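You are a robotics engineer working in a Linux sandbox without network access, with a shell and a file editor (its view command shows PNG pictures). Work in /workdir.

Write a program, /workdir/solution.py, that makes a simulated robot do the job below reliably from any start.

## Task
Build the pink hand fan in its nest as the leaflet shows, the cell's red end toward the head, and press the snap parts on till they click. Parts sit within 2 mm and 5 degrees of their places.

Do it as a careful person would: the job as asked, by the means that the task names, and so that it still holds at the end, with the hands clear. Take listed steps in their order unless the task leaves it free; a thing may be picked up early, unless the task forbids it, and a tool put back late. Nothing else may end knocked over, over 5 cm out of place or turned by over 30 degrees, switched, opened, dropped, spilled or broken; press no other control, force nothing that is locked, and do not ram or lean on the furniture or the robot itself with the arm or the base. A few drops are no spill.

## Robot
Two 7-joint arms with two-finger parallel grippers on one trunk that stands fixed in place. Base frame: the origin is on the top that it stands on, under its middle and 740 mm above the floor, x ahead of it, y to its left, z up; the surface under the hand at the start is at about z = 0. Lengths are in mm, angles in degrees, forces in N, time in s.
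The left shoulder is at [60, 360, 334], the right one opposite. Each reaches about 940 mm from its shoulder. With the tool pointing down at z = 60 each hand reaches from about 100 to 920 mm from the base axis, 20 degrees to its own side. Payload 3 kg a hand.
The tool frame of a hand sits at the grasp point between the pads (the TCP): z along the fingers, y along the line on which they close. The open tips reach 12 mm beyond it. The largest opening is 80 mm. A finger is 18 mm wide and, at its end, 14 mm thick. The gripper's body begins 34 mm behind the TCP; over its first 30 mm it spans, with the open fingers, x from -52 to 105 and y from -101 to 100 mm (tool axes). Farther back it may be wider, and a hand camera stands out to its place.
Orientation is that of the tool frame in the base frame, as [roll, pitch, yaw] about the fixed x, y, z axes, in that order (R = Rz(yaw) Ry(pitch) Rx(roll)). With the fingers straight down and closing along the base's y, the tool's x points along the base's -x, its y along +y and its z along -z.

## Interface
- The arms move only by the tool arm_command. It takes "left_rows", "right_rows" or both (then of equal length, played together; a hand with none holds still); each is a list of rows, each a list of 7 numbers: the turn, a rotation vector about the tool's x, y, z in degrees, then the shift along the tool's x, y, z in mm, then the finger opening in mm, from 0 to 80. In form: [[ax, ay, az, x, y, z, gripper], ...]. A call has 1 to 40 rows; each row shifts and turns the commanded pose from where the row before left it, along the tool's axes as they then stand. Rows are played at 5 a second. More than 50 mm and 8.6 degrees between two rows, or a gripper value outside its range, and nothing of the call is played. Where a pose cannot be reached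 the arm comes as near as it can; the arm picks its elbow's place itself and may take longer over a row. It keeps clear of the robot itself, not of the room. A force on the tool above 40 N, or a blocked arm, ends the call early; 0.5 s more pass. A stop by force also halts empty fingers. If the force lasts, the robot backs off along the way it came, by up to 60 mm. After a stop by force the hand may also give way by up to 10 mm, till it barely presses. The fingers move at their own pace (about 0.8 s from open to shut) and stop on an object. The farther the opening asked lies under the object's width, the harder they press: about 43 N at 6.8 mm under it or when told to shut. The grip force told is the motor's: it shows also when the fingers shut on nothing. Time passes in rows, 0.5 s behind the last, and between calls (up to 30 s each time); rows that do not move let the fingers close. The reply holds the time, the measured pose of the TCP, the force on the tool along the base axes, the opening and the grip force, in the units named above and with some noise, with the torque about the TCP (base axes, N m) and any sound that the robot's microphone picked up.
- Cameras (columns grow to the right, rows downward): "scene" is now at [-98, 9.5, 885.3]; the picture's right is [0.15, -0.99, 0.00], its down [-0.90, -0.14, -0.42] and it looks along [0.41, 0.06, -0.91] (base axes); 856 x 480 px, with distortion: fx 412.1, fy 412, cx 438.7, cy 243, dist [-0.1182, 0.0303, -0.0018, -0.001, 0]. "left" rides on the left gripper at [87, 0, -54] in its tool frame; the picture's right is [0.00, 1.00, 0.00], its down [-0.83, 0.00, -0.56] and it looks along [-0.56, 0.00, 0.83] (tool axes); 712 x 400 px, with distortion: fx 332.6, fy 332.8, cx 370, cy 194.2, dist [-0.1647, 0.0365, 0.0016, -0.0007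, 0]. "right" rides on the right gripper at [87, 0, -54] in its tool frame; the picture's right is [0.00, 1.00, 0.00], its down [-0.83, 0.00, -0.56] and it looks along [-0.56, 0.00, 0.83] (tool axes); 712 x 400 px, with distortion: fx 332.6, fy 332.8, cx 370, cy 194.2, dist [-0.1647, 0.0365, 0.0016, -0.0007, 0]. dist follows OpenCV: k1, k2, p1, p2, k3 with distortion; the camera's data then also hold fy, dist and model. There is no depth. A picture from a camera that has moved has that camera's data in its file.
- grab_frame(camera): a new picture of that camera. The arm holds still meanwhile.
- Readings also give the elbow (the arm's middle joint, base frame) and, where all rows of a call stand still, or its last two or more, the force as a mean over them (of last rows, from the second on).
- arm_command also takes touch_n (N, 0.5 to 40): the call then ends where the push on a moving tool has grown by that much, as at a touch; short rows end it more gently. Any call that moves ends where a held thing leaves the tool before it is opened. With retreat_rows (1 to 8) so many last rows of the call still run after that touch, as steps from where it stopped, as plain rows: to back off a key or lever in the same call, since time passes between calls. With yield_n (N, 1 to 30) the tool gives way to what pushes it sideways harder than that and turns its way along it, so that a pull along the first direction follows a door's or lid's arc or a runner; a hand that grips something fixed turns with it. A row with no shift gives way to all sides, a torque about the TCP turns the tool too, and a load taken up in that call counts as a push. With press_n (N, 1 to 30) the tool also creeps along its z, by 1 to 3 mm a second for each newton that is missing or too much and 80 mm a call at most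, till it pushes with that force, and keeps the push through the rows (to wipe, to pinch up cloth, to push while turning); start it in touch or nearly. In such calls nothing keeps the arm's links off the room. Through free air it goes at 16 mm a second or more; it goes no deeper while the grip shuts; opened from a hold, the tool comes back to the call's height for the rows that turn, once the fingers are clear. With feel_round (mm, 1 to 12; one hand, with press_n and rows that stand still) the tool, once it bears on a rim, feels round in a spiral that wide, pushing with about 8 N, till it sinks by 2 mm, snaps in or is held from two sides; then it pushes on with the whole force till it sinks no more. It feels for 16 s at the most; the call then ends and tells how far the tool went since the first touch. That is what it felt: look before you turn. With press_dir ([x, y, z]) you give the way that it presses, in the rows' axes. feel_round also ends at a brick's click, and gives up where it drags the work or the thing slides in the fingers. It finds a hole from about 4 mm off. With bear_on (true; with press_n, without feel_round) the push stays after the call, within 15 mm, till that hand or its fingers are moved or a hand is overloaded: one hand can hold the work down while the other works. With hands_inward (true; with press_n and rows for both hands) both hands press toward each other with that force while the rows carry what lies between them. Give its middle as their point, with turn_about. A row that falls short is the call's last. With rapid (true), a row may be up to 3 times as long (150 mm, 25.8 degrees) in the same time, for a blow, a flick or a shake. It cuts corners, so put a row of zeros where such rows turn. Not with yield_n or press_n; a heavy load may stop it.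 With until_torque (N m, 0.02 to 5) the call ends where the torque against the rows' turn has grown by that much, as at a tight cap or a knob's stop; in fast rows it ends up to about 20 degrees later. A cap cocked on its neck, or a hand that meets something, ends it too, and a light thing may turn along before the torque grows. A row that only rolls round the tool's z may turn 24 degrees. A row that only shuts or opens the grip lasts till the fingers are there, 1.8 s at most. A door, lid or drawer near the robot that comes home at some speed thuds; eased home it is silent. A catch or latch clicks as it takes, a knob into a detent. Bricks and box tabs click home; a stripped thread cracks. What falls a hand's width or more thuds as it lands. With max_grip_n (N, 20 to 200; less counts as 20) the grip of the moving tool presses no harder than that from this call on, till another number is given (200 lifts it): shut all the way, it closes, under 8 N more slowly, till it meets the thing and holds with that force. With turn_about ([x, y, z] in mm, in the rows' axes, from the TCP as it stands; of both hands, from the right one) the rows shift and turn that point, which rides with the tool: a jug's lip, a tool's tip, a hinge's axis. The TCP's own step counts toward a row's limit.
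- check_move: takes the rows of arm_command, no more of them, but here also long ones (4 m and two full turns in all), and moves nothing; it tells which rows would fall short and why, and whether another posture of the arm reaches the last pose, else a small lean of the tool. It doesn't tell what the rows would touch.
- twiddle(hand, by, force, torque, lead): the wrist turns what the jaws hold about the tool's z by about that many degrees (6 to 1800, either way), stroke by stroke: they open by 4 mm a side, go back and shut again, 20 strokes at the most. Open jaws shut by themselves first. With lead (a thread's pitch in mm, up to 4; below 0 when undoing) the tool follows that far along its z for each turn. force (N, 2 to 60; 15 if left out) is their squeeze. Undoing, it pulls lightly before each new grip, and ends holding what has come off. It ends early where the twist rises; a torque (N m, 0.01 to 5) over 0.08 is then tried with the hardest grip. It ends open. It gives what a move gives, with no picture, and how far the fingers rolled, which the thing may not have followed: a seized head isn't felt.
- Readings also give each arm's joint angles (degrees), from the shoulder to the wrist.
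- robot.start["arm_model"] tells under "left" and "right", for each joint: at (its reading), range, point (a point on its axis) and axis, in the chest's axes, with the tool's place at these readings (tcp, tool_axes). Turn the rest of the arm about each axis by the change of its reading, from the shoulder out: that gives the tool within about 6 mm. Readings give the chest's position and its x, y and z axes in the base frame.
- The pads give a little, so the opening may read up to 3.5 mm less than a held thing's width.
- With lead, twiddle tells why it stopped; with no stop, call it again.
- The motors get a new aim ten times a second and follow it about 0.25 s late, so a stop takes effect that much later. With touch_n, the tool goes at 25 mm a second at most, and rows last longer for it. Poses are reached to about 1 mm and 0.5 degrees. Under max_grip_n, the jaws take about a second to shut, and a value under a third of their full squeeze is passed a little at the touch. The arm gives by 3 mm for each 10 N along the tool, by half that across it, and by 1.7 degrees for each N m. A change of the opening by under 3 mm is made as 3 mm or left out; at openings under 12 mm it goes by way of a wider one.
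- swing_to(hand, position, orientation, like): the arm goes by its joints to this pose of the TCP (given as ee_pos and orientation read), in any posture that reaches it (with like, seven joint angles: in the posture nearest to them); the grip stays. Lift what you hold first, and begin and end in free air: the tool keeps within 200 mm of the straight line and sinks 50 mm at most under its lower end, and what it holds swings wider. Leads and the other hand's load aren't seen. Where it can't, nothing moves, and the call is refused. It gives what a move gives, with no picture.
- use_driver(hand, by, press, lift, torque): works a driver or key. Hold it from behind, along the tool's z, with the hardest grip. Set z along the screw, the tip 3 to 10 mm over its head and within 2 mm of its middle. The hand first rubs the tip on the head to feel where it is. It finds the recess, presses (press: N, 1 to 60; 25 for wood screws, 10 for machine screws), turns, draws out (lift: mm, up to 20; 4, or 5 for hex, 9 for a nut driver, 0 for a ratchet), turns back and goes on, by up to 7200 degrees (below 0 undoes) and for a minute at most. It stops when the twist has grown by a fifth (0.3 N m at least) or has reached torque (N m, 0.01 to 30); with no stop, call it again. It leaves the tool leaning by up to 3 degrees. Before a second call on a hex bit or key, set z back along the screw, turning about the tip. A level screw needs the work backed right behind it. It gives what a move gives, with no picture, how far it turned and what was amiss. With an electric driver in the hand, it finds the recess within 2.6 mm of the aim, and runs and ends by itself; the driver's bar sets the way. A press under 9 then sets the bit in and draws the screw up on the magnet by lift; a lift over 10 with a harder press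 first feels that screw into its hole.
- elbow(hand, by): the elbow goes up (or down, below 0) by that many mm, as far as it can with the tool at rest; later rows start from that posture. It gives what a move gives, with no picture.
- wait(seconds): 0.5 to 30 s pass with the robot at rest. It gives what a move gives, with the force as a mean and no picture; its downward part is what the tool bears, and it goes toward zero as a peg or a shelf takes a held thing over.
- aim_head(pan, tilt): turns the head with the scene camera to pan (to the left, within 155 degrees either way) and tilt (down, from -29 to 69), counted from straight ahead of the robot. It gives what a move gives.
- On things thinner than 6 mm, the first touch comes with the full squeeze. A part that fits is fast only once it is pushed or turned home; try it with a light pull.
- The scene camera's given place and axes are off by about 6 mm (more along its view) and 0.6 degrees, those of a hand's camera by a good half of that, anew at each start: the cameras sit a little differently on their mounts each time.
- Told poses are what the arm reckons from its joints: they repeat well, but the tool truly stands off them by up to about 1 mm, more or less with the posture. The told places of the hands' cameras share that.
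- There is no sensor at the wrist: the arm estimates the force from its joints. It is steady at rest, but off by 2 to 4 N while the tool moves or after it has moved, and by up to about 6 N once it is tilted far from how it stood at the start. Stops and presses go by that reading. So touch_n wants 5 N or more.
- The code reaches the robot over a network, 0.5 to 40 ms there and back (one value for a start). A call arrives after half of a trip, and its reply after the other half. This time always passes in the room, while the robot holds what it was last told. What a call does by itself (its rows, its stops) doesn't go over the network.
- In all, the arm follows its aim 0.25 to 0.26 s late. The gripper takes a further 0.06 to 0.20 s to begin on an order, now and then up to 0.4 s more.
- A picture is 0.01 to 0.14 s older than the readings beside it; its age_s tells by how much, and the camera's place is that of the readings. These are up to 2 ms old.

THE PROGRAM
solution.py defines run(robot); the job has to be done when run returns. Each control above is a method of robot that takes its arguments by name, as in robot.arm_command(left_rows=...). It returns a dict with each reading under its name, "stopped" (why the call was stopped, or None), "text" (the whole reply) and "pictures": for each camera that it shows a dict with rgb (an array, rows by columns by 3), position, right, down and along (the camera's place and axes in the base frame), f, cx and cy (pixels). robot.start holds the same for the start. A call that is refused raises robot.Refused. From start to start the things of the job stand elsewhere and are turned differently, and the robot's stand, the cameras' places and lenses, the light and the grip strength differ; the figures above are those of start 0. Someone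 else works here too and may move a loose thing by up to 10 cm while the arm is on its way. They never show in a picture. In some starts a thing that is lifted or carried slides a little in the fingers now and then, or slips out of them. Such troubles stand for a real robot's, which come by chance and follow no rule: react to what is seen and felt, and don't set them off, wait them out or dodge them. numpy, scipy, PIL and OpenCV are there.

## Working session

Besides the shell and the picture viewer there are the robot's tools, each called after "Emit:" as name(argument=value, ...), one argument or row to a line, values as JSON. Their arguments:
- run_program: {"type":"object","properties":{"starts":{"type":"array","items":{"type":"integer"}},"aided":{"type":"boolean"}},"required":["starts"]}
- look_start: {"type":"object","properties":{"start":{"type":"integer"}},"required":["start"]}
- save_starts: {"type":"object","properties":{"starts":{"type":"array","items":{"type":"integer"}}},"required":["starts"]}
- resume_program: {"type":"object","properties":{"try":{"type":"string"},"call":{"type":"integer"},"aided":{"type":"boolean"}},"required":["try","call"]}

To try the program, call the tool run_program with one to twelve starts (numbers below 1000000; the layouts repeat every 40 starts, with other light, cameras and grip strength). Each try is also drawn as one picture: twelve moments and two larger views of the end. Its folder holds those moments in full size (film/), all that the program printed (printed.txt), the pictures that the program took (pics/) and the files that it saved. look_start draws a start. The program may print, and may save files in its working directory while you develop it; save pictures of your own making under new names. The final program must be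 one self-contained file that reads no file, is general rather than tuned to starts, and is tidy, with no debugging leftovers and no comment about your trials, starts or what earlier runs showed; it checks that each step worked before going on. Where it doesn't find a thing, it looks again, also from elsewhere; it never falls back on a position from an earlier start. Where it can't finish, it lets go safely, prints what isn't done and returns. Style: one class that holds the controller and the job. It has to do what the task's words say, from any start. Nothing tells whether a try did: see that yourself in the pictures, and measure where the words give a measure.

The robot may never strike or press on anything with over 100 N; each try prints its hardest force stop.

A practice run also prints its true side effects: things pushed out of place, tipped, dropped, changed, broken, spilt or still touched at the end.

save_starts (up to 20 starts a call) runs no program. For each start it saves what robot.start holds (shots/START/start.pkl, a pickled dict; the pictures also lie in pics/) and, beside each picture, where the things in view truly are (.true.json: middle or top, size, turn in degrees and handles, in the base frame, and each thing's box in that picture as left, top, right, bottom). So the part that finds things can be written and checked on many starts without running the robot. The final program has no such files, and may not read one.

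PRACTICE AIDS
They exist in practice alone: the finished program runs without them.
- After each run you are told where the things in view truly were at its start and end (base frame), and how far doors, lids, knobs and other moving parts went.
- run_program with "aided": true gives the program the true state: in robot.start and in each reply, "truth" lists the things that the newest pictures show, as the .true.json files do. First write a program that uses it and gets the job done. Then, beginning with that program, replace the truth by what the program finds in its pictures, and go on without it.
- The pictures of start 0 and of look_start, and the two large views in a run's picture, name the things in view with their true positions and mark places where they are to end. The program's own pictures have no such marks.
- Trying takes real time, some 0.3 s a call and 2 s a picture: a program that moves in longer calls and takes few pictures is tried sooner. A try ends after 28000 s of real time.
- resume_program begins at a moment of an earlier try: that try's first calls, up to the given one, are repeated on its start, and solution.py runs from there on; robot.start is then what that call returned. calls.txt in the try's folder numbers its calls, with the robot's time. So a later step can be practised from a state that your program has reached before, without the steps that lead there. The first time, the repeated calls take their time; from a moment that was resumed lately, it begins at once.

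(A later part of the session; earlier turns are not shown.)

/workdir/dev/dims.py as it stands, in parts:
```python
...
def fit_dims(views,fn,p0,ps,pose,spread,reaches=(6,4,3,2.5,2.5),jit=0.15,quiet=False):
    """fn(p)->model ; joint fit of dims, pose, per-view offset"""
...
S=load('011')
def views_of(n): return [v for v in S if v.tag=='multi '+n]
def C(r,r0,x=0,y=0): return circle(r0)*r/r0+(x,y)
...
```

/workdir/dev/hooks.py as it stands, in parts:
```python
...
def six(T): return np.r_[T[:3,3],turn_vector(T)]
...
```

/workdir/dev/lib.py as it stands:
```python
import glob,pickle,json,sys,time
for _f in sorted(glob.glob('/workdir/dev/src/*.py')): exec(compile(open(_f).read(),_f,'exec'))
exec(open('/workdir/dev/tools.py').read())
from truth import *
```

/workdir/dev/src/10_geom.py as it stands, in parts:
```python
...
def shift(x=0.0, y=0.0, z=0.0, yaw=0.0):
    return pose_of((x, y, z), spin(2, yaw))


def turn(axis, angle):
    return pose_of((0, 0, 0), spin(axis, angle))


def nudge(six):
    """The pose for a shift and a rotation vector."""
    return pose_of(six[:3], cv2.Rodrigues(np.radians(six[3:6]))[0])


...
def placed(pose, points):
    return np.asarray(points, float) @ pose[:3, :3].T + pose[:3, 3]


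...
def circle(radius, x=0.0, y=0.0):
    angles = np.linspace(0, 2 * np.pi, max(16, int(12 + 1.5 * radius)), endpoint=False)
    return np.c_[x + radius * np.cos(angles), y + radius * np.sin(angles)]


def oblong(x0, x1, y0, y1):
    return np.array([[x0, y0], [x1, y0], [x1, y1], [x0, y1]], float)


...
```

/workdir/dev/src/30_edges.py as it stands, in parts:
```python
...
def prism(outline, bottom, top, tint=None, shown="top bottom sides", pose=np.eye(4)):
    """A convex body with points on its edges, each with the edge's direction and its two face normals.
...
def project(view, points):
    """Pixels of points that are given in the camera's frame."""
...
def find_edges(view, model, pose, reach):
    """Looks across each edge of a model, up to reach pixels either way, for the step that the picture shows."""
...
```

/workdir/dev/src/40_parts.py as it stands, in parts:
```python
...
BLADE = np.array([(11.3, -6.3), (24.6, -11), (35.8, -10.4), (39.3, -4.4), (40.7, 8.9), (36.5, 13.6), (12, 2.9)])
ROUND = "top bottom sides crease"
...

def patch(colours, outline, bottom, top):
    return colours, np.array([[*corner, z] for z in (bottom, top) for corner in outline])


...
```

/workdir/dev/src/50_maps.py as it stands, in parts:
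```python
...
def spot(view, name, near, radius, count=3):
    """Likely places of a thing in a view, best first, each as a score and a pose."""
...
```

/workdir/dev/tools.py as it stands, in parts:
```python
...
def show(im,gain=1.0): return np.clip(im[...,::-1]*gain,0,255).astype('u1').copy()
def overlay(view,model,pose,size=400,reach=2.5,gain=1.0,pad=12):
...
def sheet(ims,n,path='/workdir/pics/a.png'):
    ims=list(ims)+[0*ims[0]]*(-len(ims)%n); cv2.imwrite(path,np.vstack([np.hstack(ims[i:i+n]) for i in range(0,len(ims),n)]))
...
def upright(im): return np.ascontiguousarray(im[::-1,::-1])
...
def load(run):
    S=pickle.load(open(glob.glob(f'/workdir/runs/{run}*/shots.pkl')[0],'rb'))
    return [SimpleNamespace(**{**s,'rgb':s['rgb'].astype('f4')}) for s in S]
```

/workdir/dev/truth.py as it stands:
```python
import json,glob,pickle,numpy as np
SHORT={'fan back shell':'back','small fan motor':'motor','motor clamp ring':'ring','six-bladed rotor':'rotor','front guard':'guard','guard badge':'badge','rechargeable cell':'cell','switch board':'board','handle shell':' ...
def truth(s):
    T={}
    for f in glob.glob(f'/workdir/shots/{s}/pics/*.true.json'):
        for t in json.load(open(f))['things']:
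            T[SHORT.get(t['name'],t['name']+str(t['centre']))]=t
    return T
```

View /workdir/pics/a.png

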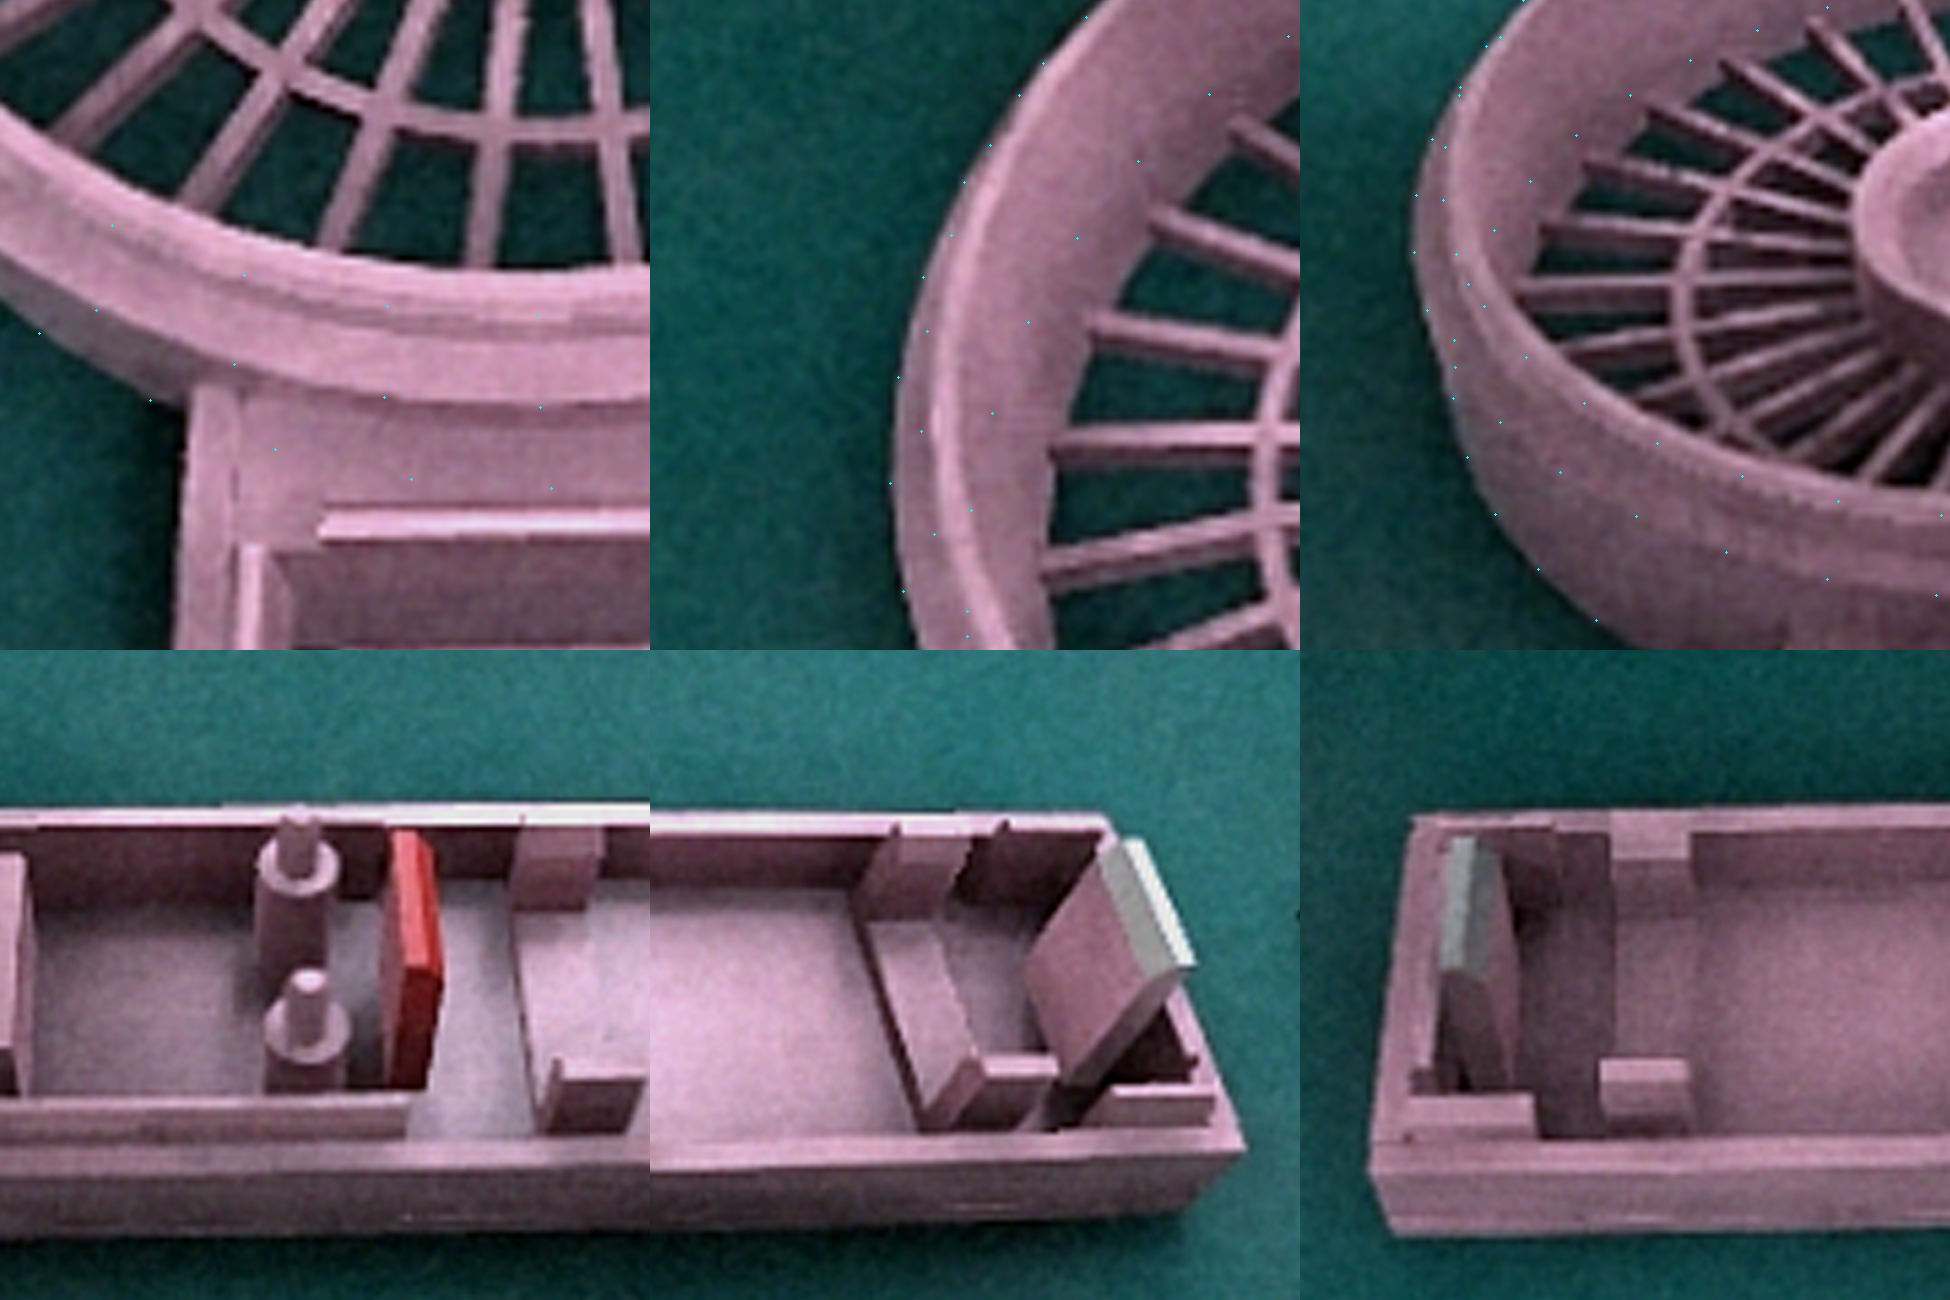

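```bash
cd /workdir/dev; cat > t.py <<'E'
from dims import *
ims=[]
V=views_of('back shell')
def fn(p):
    r1,h1,r2,h2,x0,hw,hh,a,b,c,d,z0=p
    return [prism(C(r1,48),z0,h1,'pink'),prism(C(r2,45),14,h2,'pink','top'),prism(oblong(x0,-44,-hw,hw),0,hh,'pink','top bottom'),prism(oblong(a,b,-c,c),10,d,'red','top sides')]
p,pose,ps=fit_dims(V,fn,[48,14,44.5,18.7,-168,17,10,-92.4,-89.5,6,19,0],[1,.3,1,1,1,1,1,1,1,1,1,1],shift(418.75,194,0,4),[5,5,.05,.01,.01,4],reaches=(3,2.5,2.5,2.5))
ims+=[overlay(V[i],fn(p),ps[i],size=480,gain=.9) for i in (0,4)]
def go(name,fn,p0,ps0,pose,yaw=.01,V=None,show=(0,1),**k):
    V=V or views_of(name); print(name); p,pose,ps=fit_dims(V,fn,p0,ps0,pose,[5,5,.05,.01,.01,yaw],**{'reaches':(12,8,6,4,3,2.5,2.5),**k})
    ims.extend(overlay(V[i],fn(p),ps[i],size=480,gain=.9) for i in show)
go('handle shell',lambda p:[prism(oblong(-p[0],p[0],-p[1],p[1]),0,p[2],'pink'),prism(C(p[3],4,p[4]),p[2],p[2]+.02,'dark','top')],[59.5,17,17,4,40.5],[1]*5,shift(287,329,0,3),4)
go('push button',lambda p:[prism(C(p[0],7.5),p[3],p[1],'light','bottom sides top'),prism(C(p[2],7.5),p[1],p[4],'light','top')],[7.5,8,6.5,0,9],[1,1,1,1,.1],shift(404,-271))
go('badge',lambda p:[prism(C(p[0],18),0,p[1],'yellow','top crease')],[17.8,10],[1,1],shift(307,-348))
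go('front guard',lambda p:[prism(C(p[0],48),p[4],p[1],'light',ROUND),prism(C(p[2],14),24,p[3],'pale','top crease')],[48.2,23,14,32,0],[1]*5,shift(522,414))
go('cell',lambda p:[prism(C(p[0],9),-p[1],p[2],'blue',pose=shift(z=9)@turn(1,90)),prism(C(p[0],9),p[2],p[1],'red',pose=shift(z=9)@turn(1,90))],[9,32.5,22.5],[1]*3,S[12].places.get('cell',views_of('cell')[0].places['cell']),6)
sheet(ims,4)
E
python t.py
```

```text
p [  48.02   14.02   45.54   17.17 -168.17   17.09    9.71  -92.49  -89.62    6.03   18.73   -0.36] sd [0.02 0.07 0.06 0.07 0.08 0.02 0.07 0.07 0.06 0.03 0.09 0.06] pose [418.71 194.02   0.11  -0.01   0.01   3.98] share 0.95 2126 off 0.33
handle shell
p [59.31 17.09 17.54  4.65 40.49] sd [0.04 0.02 0.07 0.03 0.05] pose [287.57 327.67   0.03   0.    -0.     2.62] share 0.9 587 off 0.16
push button
p [7.52 8.   7.16 0.48 8.95] sd [0.04 1.   0.04 0.14 0.09] pose [ 404.18 -271.56   -0.01    0.     -0.      0.  ] share 0.99 192 off 0.16
badge
p [17.18 10.35] sd [0.02 0.14] pose [ 307.34 -348.72    0.     -0.     -0.     -0.  ] share 0.97 312 off 0.26
front guard
p [48.11 23.16 13.84 32.04  0.39] sd [0.05 0.13 0.02 0.12 0.16] pose [522.18 412.97   0.     0.    -0.    -0.  ] share 0.91 1192 off 0.13
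cell
p [ 8.98 31.97 22.32] sd [0.02 0.03 0.03] pose [ 328.15  -66.72    0.03   -0.01   -0.   -161.41] share 0.91 439 off 0.32
```

View /workdir/pics/a.png

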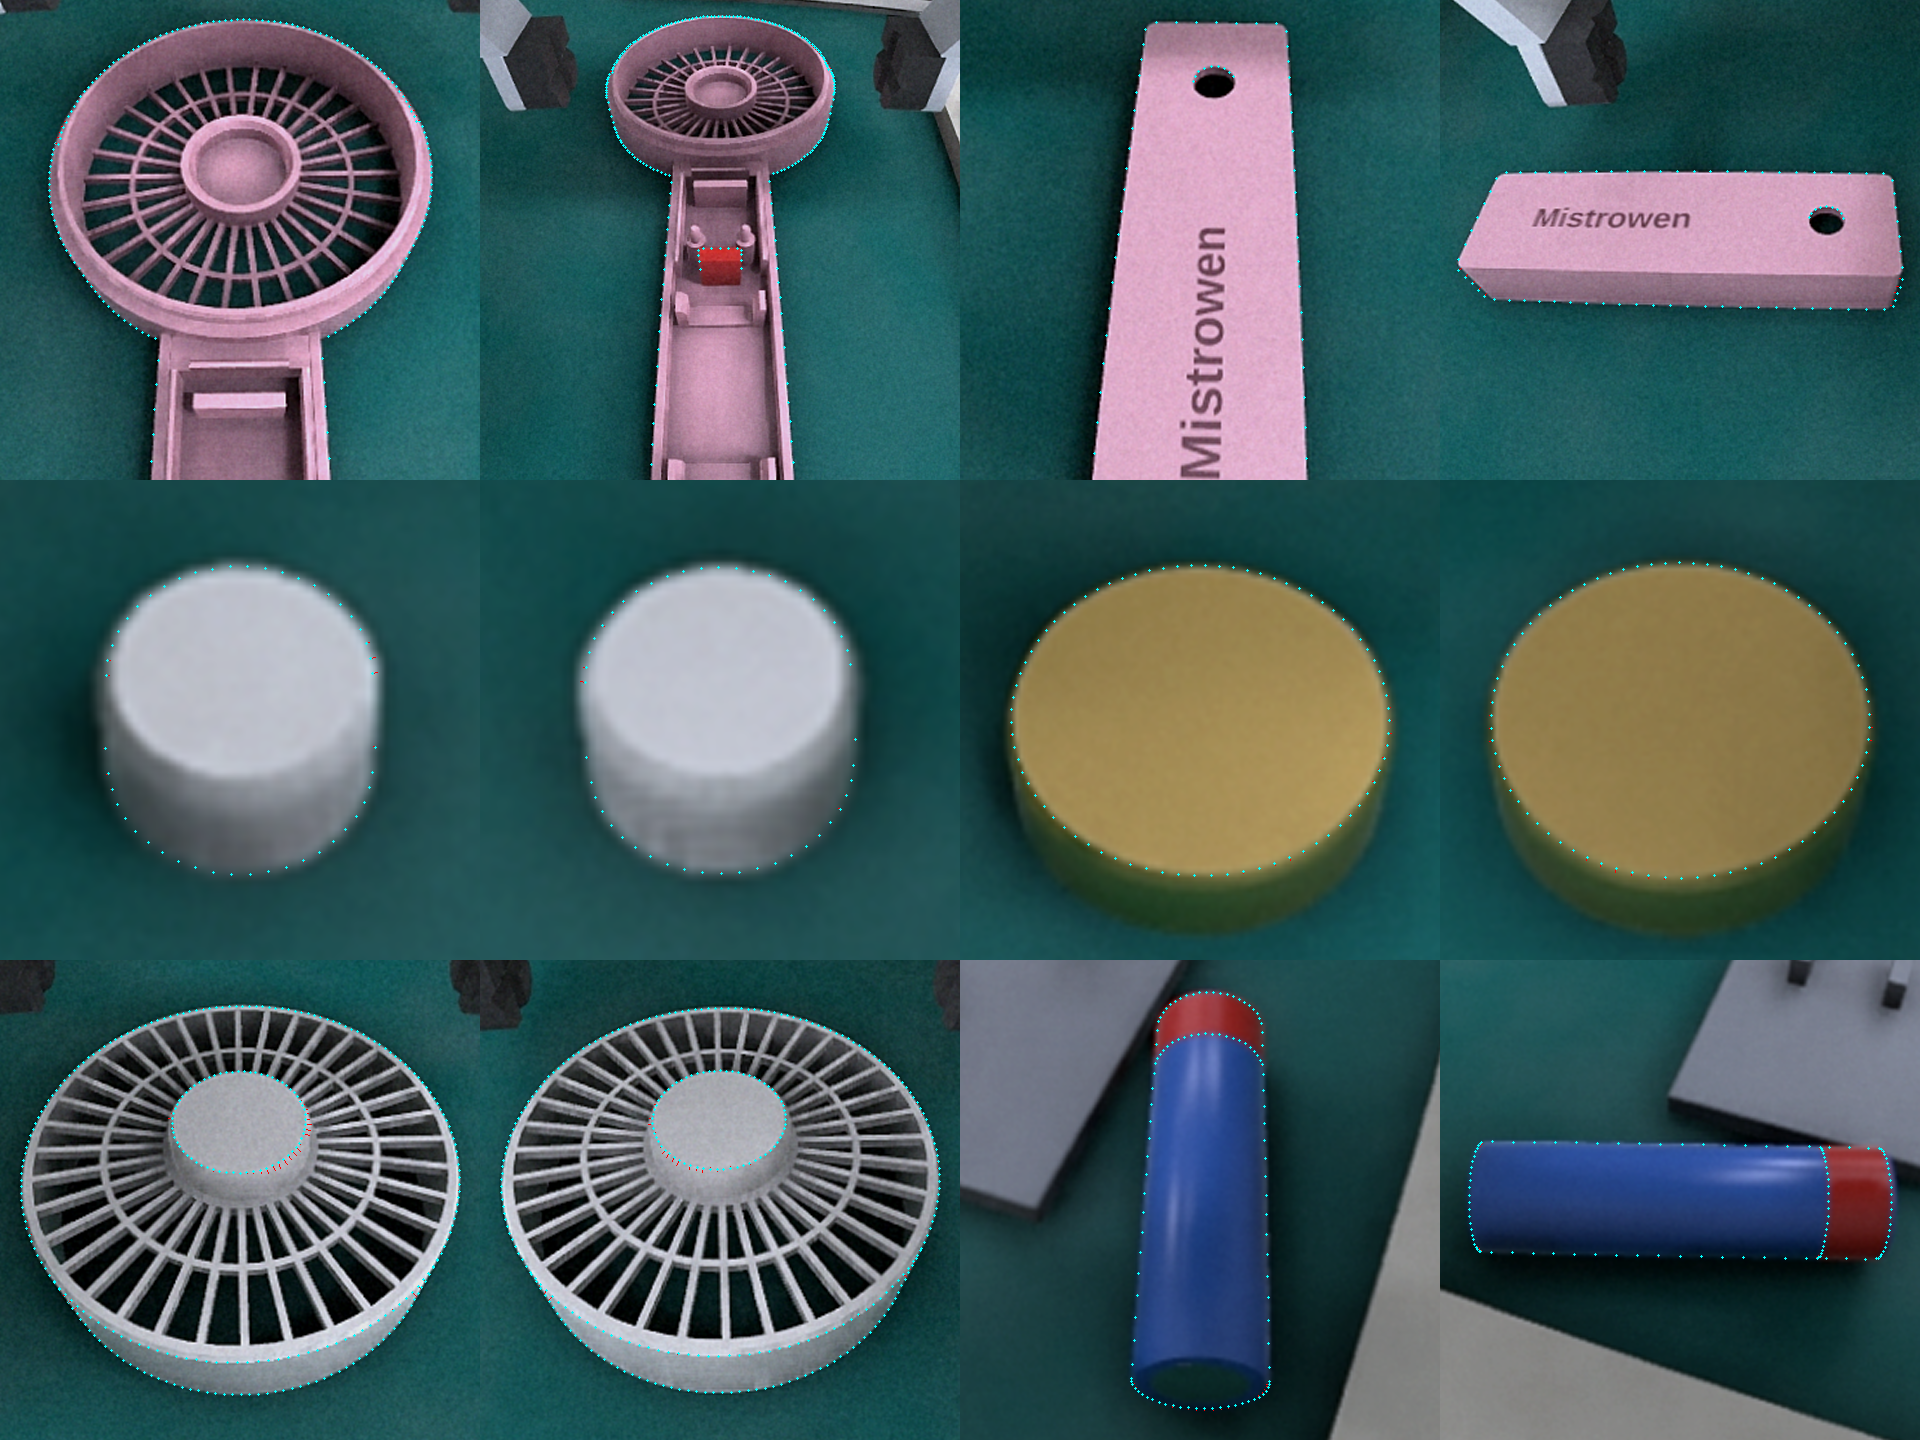

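```bash
cd /workdir/dev; cat >> dims.py <<'E'
def fit_multi(pairs,fn,p0,ps,yaw=.01,reaches=(8,6,4,3,2.5,2.5),zs=.15):
    """each view has its own pose"""
    p=np.array(p0,float); ps=np.array(ps,float); n=len(p); views=[a for a,b in pairs]; off=np.zeros((len(views),6))
    def cams(off): return [inv(v.pose)@q@nudge(o) for (v,q),o in zip(pairs,off)]
    for reach in reaches:
        m=fn(p); allp=np.concatenate([b.edges[:,0] for b in m]); dm=[]
        for k in range(n):
            q=p.copy(); q[k]+=1e-4; a=np.concatenate([b.edges[:,0] for b in fn(q)]); dm.append((a-allp)/1e-4 if len(a)==len(allp) else 0*allp)
        E=[find_edges(v,m,c,reach) for v,c in zip(views,cams(off))]
        idx=[cdist(e[0],allp).argmin(1) if len(e[0]) else np.zeros(0,int) for e in E]
        def res(x): return np.concatenate([((project(v,placed(c,e[0]+sum((x[k]-p[k])*dm[k][i] for k in range(n))))-e[1])*e[2]).sum(1) for v,c,e,i in zip(views,cams(x[n:].reshape(-1,6)),E,idx)])
        x=np.r_[p,off.ravel()]; x0=np.r_[p0,np.zeros(off.size)]; sg=np.r_[ps,np.tile([4,4,zs,.01,.01,yaw],len(views))]
        r=res(x); J=np.array([(res(x+1e-3*s)-r)/1e-3 for s in np.diag(sg)]).T; w=np.concatenate([e[3] for e in E]); ch=np.zeros(len(x))
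        for sc in reach*np.array([1,.5,.25,.17,.17,.17]):
            W=J.T*w**2/(sc**2+(r+J@ch)**2); ch=-np.linalg.solve(W@J+np.eye(len(x)),W@r+(x-x0)/sg)
        x=x+ch*sg; r=res(x); p,off=x[:n],x[n:].reshape(-1,6)
    sd=np.sqrt(np.diag(inv(W@J+np.eye(len(x)))))*sg
    print('p',p,'sd',sd[:n],'share',((abs(r)<.8)&(w>.3)).mean().round(2),len(r))
    P=[q@nudge(o) for (v,q),o in zip(pairs,off)]; print('  ',[six(q)[[0,1,5]].round(1).tolist() for q in P])
    return p,P
E
cat > t.py <<'E'
from dims import *
A=load('009'); T=load('010'); ims=[]
def go(name,pairs,fn,p0,ps,yaw=.01,show=(0,1,2),**k):
    print(name); p,P=fit_multi(pairs,fn,p0,ps,yaw,**k); ims.extend(overlay(pairs[i][0],fn(p),P[i],size=480,gain=1.) for i in show)
go('ring',[(views_of('clamp ring')[0],shift(563,-244)),(T[21],shift(261.5,-327.6)),(T[22],shift(312.6,-314.3)),(T[23],shift(312.6,-314.3)),(A[22],shift(261.3,-327.8))],
   lambda p:[prism(C(p[0],17),0,p[1],'black','top crease'),prism(C(p[2],8),p[1],p[1]+.02,'dark','top bottom')],[17,10,7.5],[1,.1,1])
go('motor',[(A[17],shift(203.5,-200)),(T[18],shift(204.5,-199.6))],
   lambda p:[prism(circle(12),0,13,'pale',''),prism(C(p[0],11.5),13,p[1],'pale','top crease'),prism(C(p[2],10),p[1],p[1]+.02,'dark','top bottom'),prism(C(p[3],7),p[1]+.02,p[1]+.04,'light','top bottom'),prism(C(p[4],4),p[1]+.04,p[5],'yellow'),prism(C(1.5,1.5),17,25,'light','sides')],[11.5,14,10,7,4,17],[1,.1,1,1,1,1],show=(0,1))
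V=views_of('switch board'); q=shift(210,172,0,32)
go('board',[(v,q) for v in V],lambda p:[prism(oblong(p[0],p[1],-p[2],p[2]),0,1.6,'green','top bottom'),prism(oblong(-p[3],p[3],-p[3],p[3]),1.6,p[4],'black'),prism(C(p[5],3),p[4],p[6],'light','top sides'),prism(oblong(p[7],p[8],-p[9],p[9]),1.6,2.6,'black','top bottom')],[-20,12,12,6,9.1,3,19,-18,-12.4,3],[.5]*10,6,show=(0,1,2),reaches=(14,10,6,4,3,2.5,2.5))
V=views_of('rotor'); pairs=[]
for v in V+[A[27]]:
    near=v.truth['rotor']['centre']; sc,g=spot(v,'rotor',(near[0],near[1],0),60,1)[0]; pairs.append((v,g))
def rot(p): return [prism(C(p[0],12.5),0,p[1],'yellow','top crease'),*(prism(p[4:].reshape(-1,2),-.5,.5,'yellow','top bottom',shift(z=p[2],yaw=a)@turn(0,p[3])) for a in range(0,360,60))]
go('rotor',pairs,rot,[12.5,14,3.9,16.5,*BLADE.ravel()],[.5,.2,1,3]+[.5]*14,6)
sheet(ims,4)
E
python t.py
```

```text
ring
p [16.59 10.    7.73] sd [0.02 0.1  0.02] share 0.85 552
   [[563.2, -245.3, -0.0], [261.6, -327.9, -0.0], [312.1, -314.3, 0.0], [312.5, -314.4, -0.0], [261.6, -328.1, -0.0]]
motor
p [11.7  13.99  9.75  7.12  3.53 17.99] sd [0.03 0.1  0.02 0.03 0.06 0.2 ] share 0.96 327
   [[204.3, -199.4, -0.0], [204.3, -199.5, -0.0]]
board
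p [-20.03  11.96  12.05   5.95   9.34   3.05  18.78 -18.08 -12.34   3.11] sd [0.06 0.06 0.04 0.03 0.13 0.03 0.09 0.07 0.08 0.04] share 0.94 271
   [[212.6, 171.3, 32.1], [212.2, 171.4, 32.1], [211.9, 171.0, 32.1], [212.2, 171.2, 32.2]]
rotor
p [ 12.5   14.1    4.14  16.52  11.47  -5.88  25.42 -11.65  36.91 -11.47  40.52  -4.62  40.32   8.7   36.16  13.43  11.75   3.51] sd [0.04 0.19 0.21 0.15 0.47 0.23 0.21 0.16 0.12 0.21 0.11 0.3  0.11 0.24 0.12 0.21 0.47 0.22] share 0.74 572
   [[139.9, -0.7, 50.6], [139.7, -0.5, 50.6], [369.6, -355.0, 18.8]]
```

View /workdir/pics/a.png

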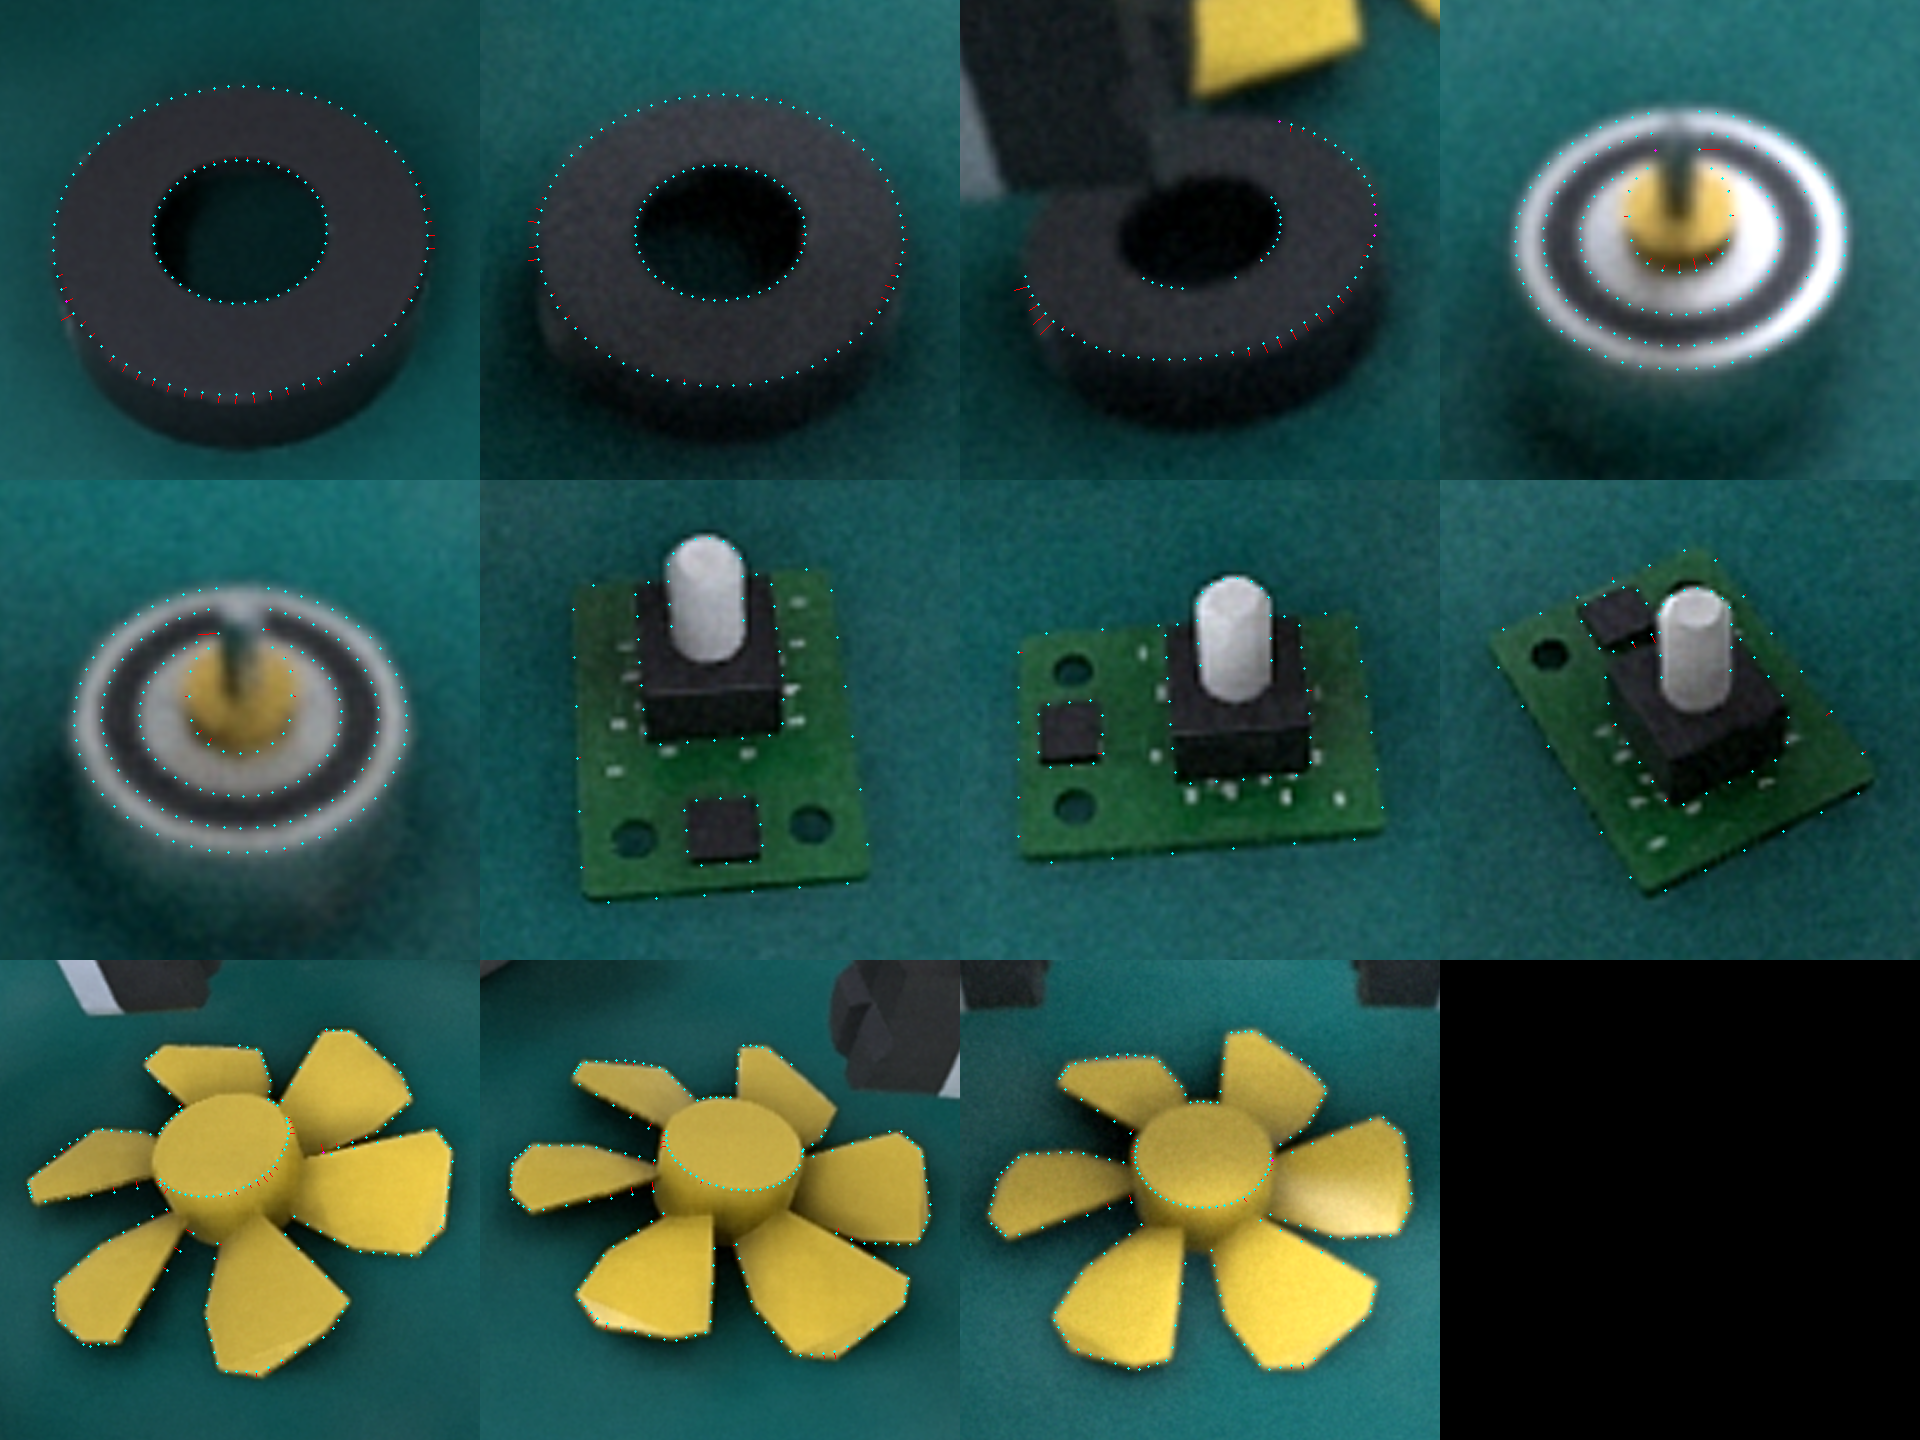

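```bash
cd /workdir/dev; python - <<'E'
import re
p='src/40_parts.py'; s=open(p).read()
a=s.index('BLADE = '); b=s.index('def patch(')
s=s[:a]+'''BLADE = np.array([(11.5, -5.9), (25.4, -11.6), (36.9, -11.5), (40.5, -4.6), (40.3, 8.7), (36.2, 13.4), (11.7, 3.5)])


def dot(outline, height, tint):
    """A flat mark or a hole in a top face."""
    return prism(outline, height, height + 0.02, tint, "top bottom")


# Each model has its origin at its underside and, where it has a direction, +x toward the fan's head.
MODELS = {
    "back shell": [prism(circle(48), 0, 14, "pink"), prism(circle(45.5), 14, 17.2, "pink", "top"),
                   prism(oblong(-168.2, -44, -17.1, 17.1), 0, 9.7, "pink", "top bottom"),
                   prism(oblong(-92.5, -89.6, -6, 6), 9.7, 18.7, "red", "top sides")],
    "motor": [prism(circle(12), 0, 13), prism(circle(11.7), 13, 14, "pale", "top crease"), dot(circle(9.75), 14, "dark"),
              dot(circle(7.1), 14.02, "light"), prism(circle(3.55), 14.04, 18, "yellow"), prism(circle(1.5), 18, 25)],
    "clamp ring": [prism(circle(16.7), 0, 10, "black", "top crease"), dot(circle(7.75), 10, "dark")],
    "rotor": [prism(circle(12.5), 0, 14, "yellow", "top crease"),
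              *(prism(BLADE, -0.5, 0.5, "yellow", "top bottom", shift(z=4.1, yaw=a) @ turn(0, 16.5))
                for a in range(0, 360, 60))],
    "front guard": [prism(circle(48.1), 0.3, 23.1, "light", "top bottom sides crease"),
                    prism(circle(13.85), 24, 32, "pale", "top crease")],
    "badge": [prism(circle(17.2), 0, 10.2, "yellow", "top crease")],
    "cell": [prism(circle(9), -32, 22.3, "blue", pose=shift(z=9) @ turn(1, 90)),
             prism(circle(9), 22.3, 32, "red", pose=shift(z=9) @ turn(1, 90))],
    "switch board": [prism(oblong(-20, 12, -12, 12), 0, 1.6, "green", "top bottom"),
                     prism(oblong(-6, 6, -6, 6), 1.6, 9.3, "black"), prism(circle(3), 9.3, 18.8, "light", "top sides"),
                     prism(oblong(-18, -12.4, -3, 3), 1.6, 2.6, "black", "top bottom")],
    "handle shell": [prism(oblong(-59.3, 59.3, -17.1, 17.1), 0, 17.4, "pink"), dot(circle(4.5, 40.5), 17.4, "dark")],
    "push button": [prism(circle(7.5), 0.4, 8, "light", "bottom sides"), prism(circle(7.15), 8, 9, "light", "top")],
}


'''+s[b:]
open(p,'w').write(s)
E
cat > t.py <<'E'
from lib import *
A=load('009'); T=load('010')
ims=[]
for v in [A[i] for i in (14,15,19,20,24,25,29,30,34,35,39,40)]:
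    ims.append(upright(show(v.rgb))[:320,130:560])
sheet([cv2.resize(i,None,fx=1.15,fy=1.15) for i in ims],4)
E
python t.py
```

```text
(no output)
```

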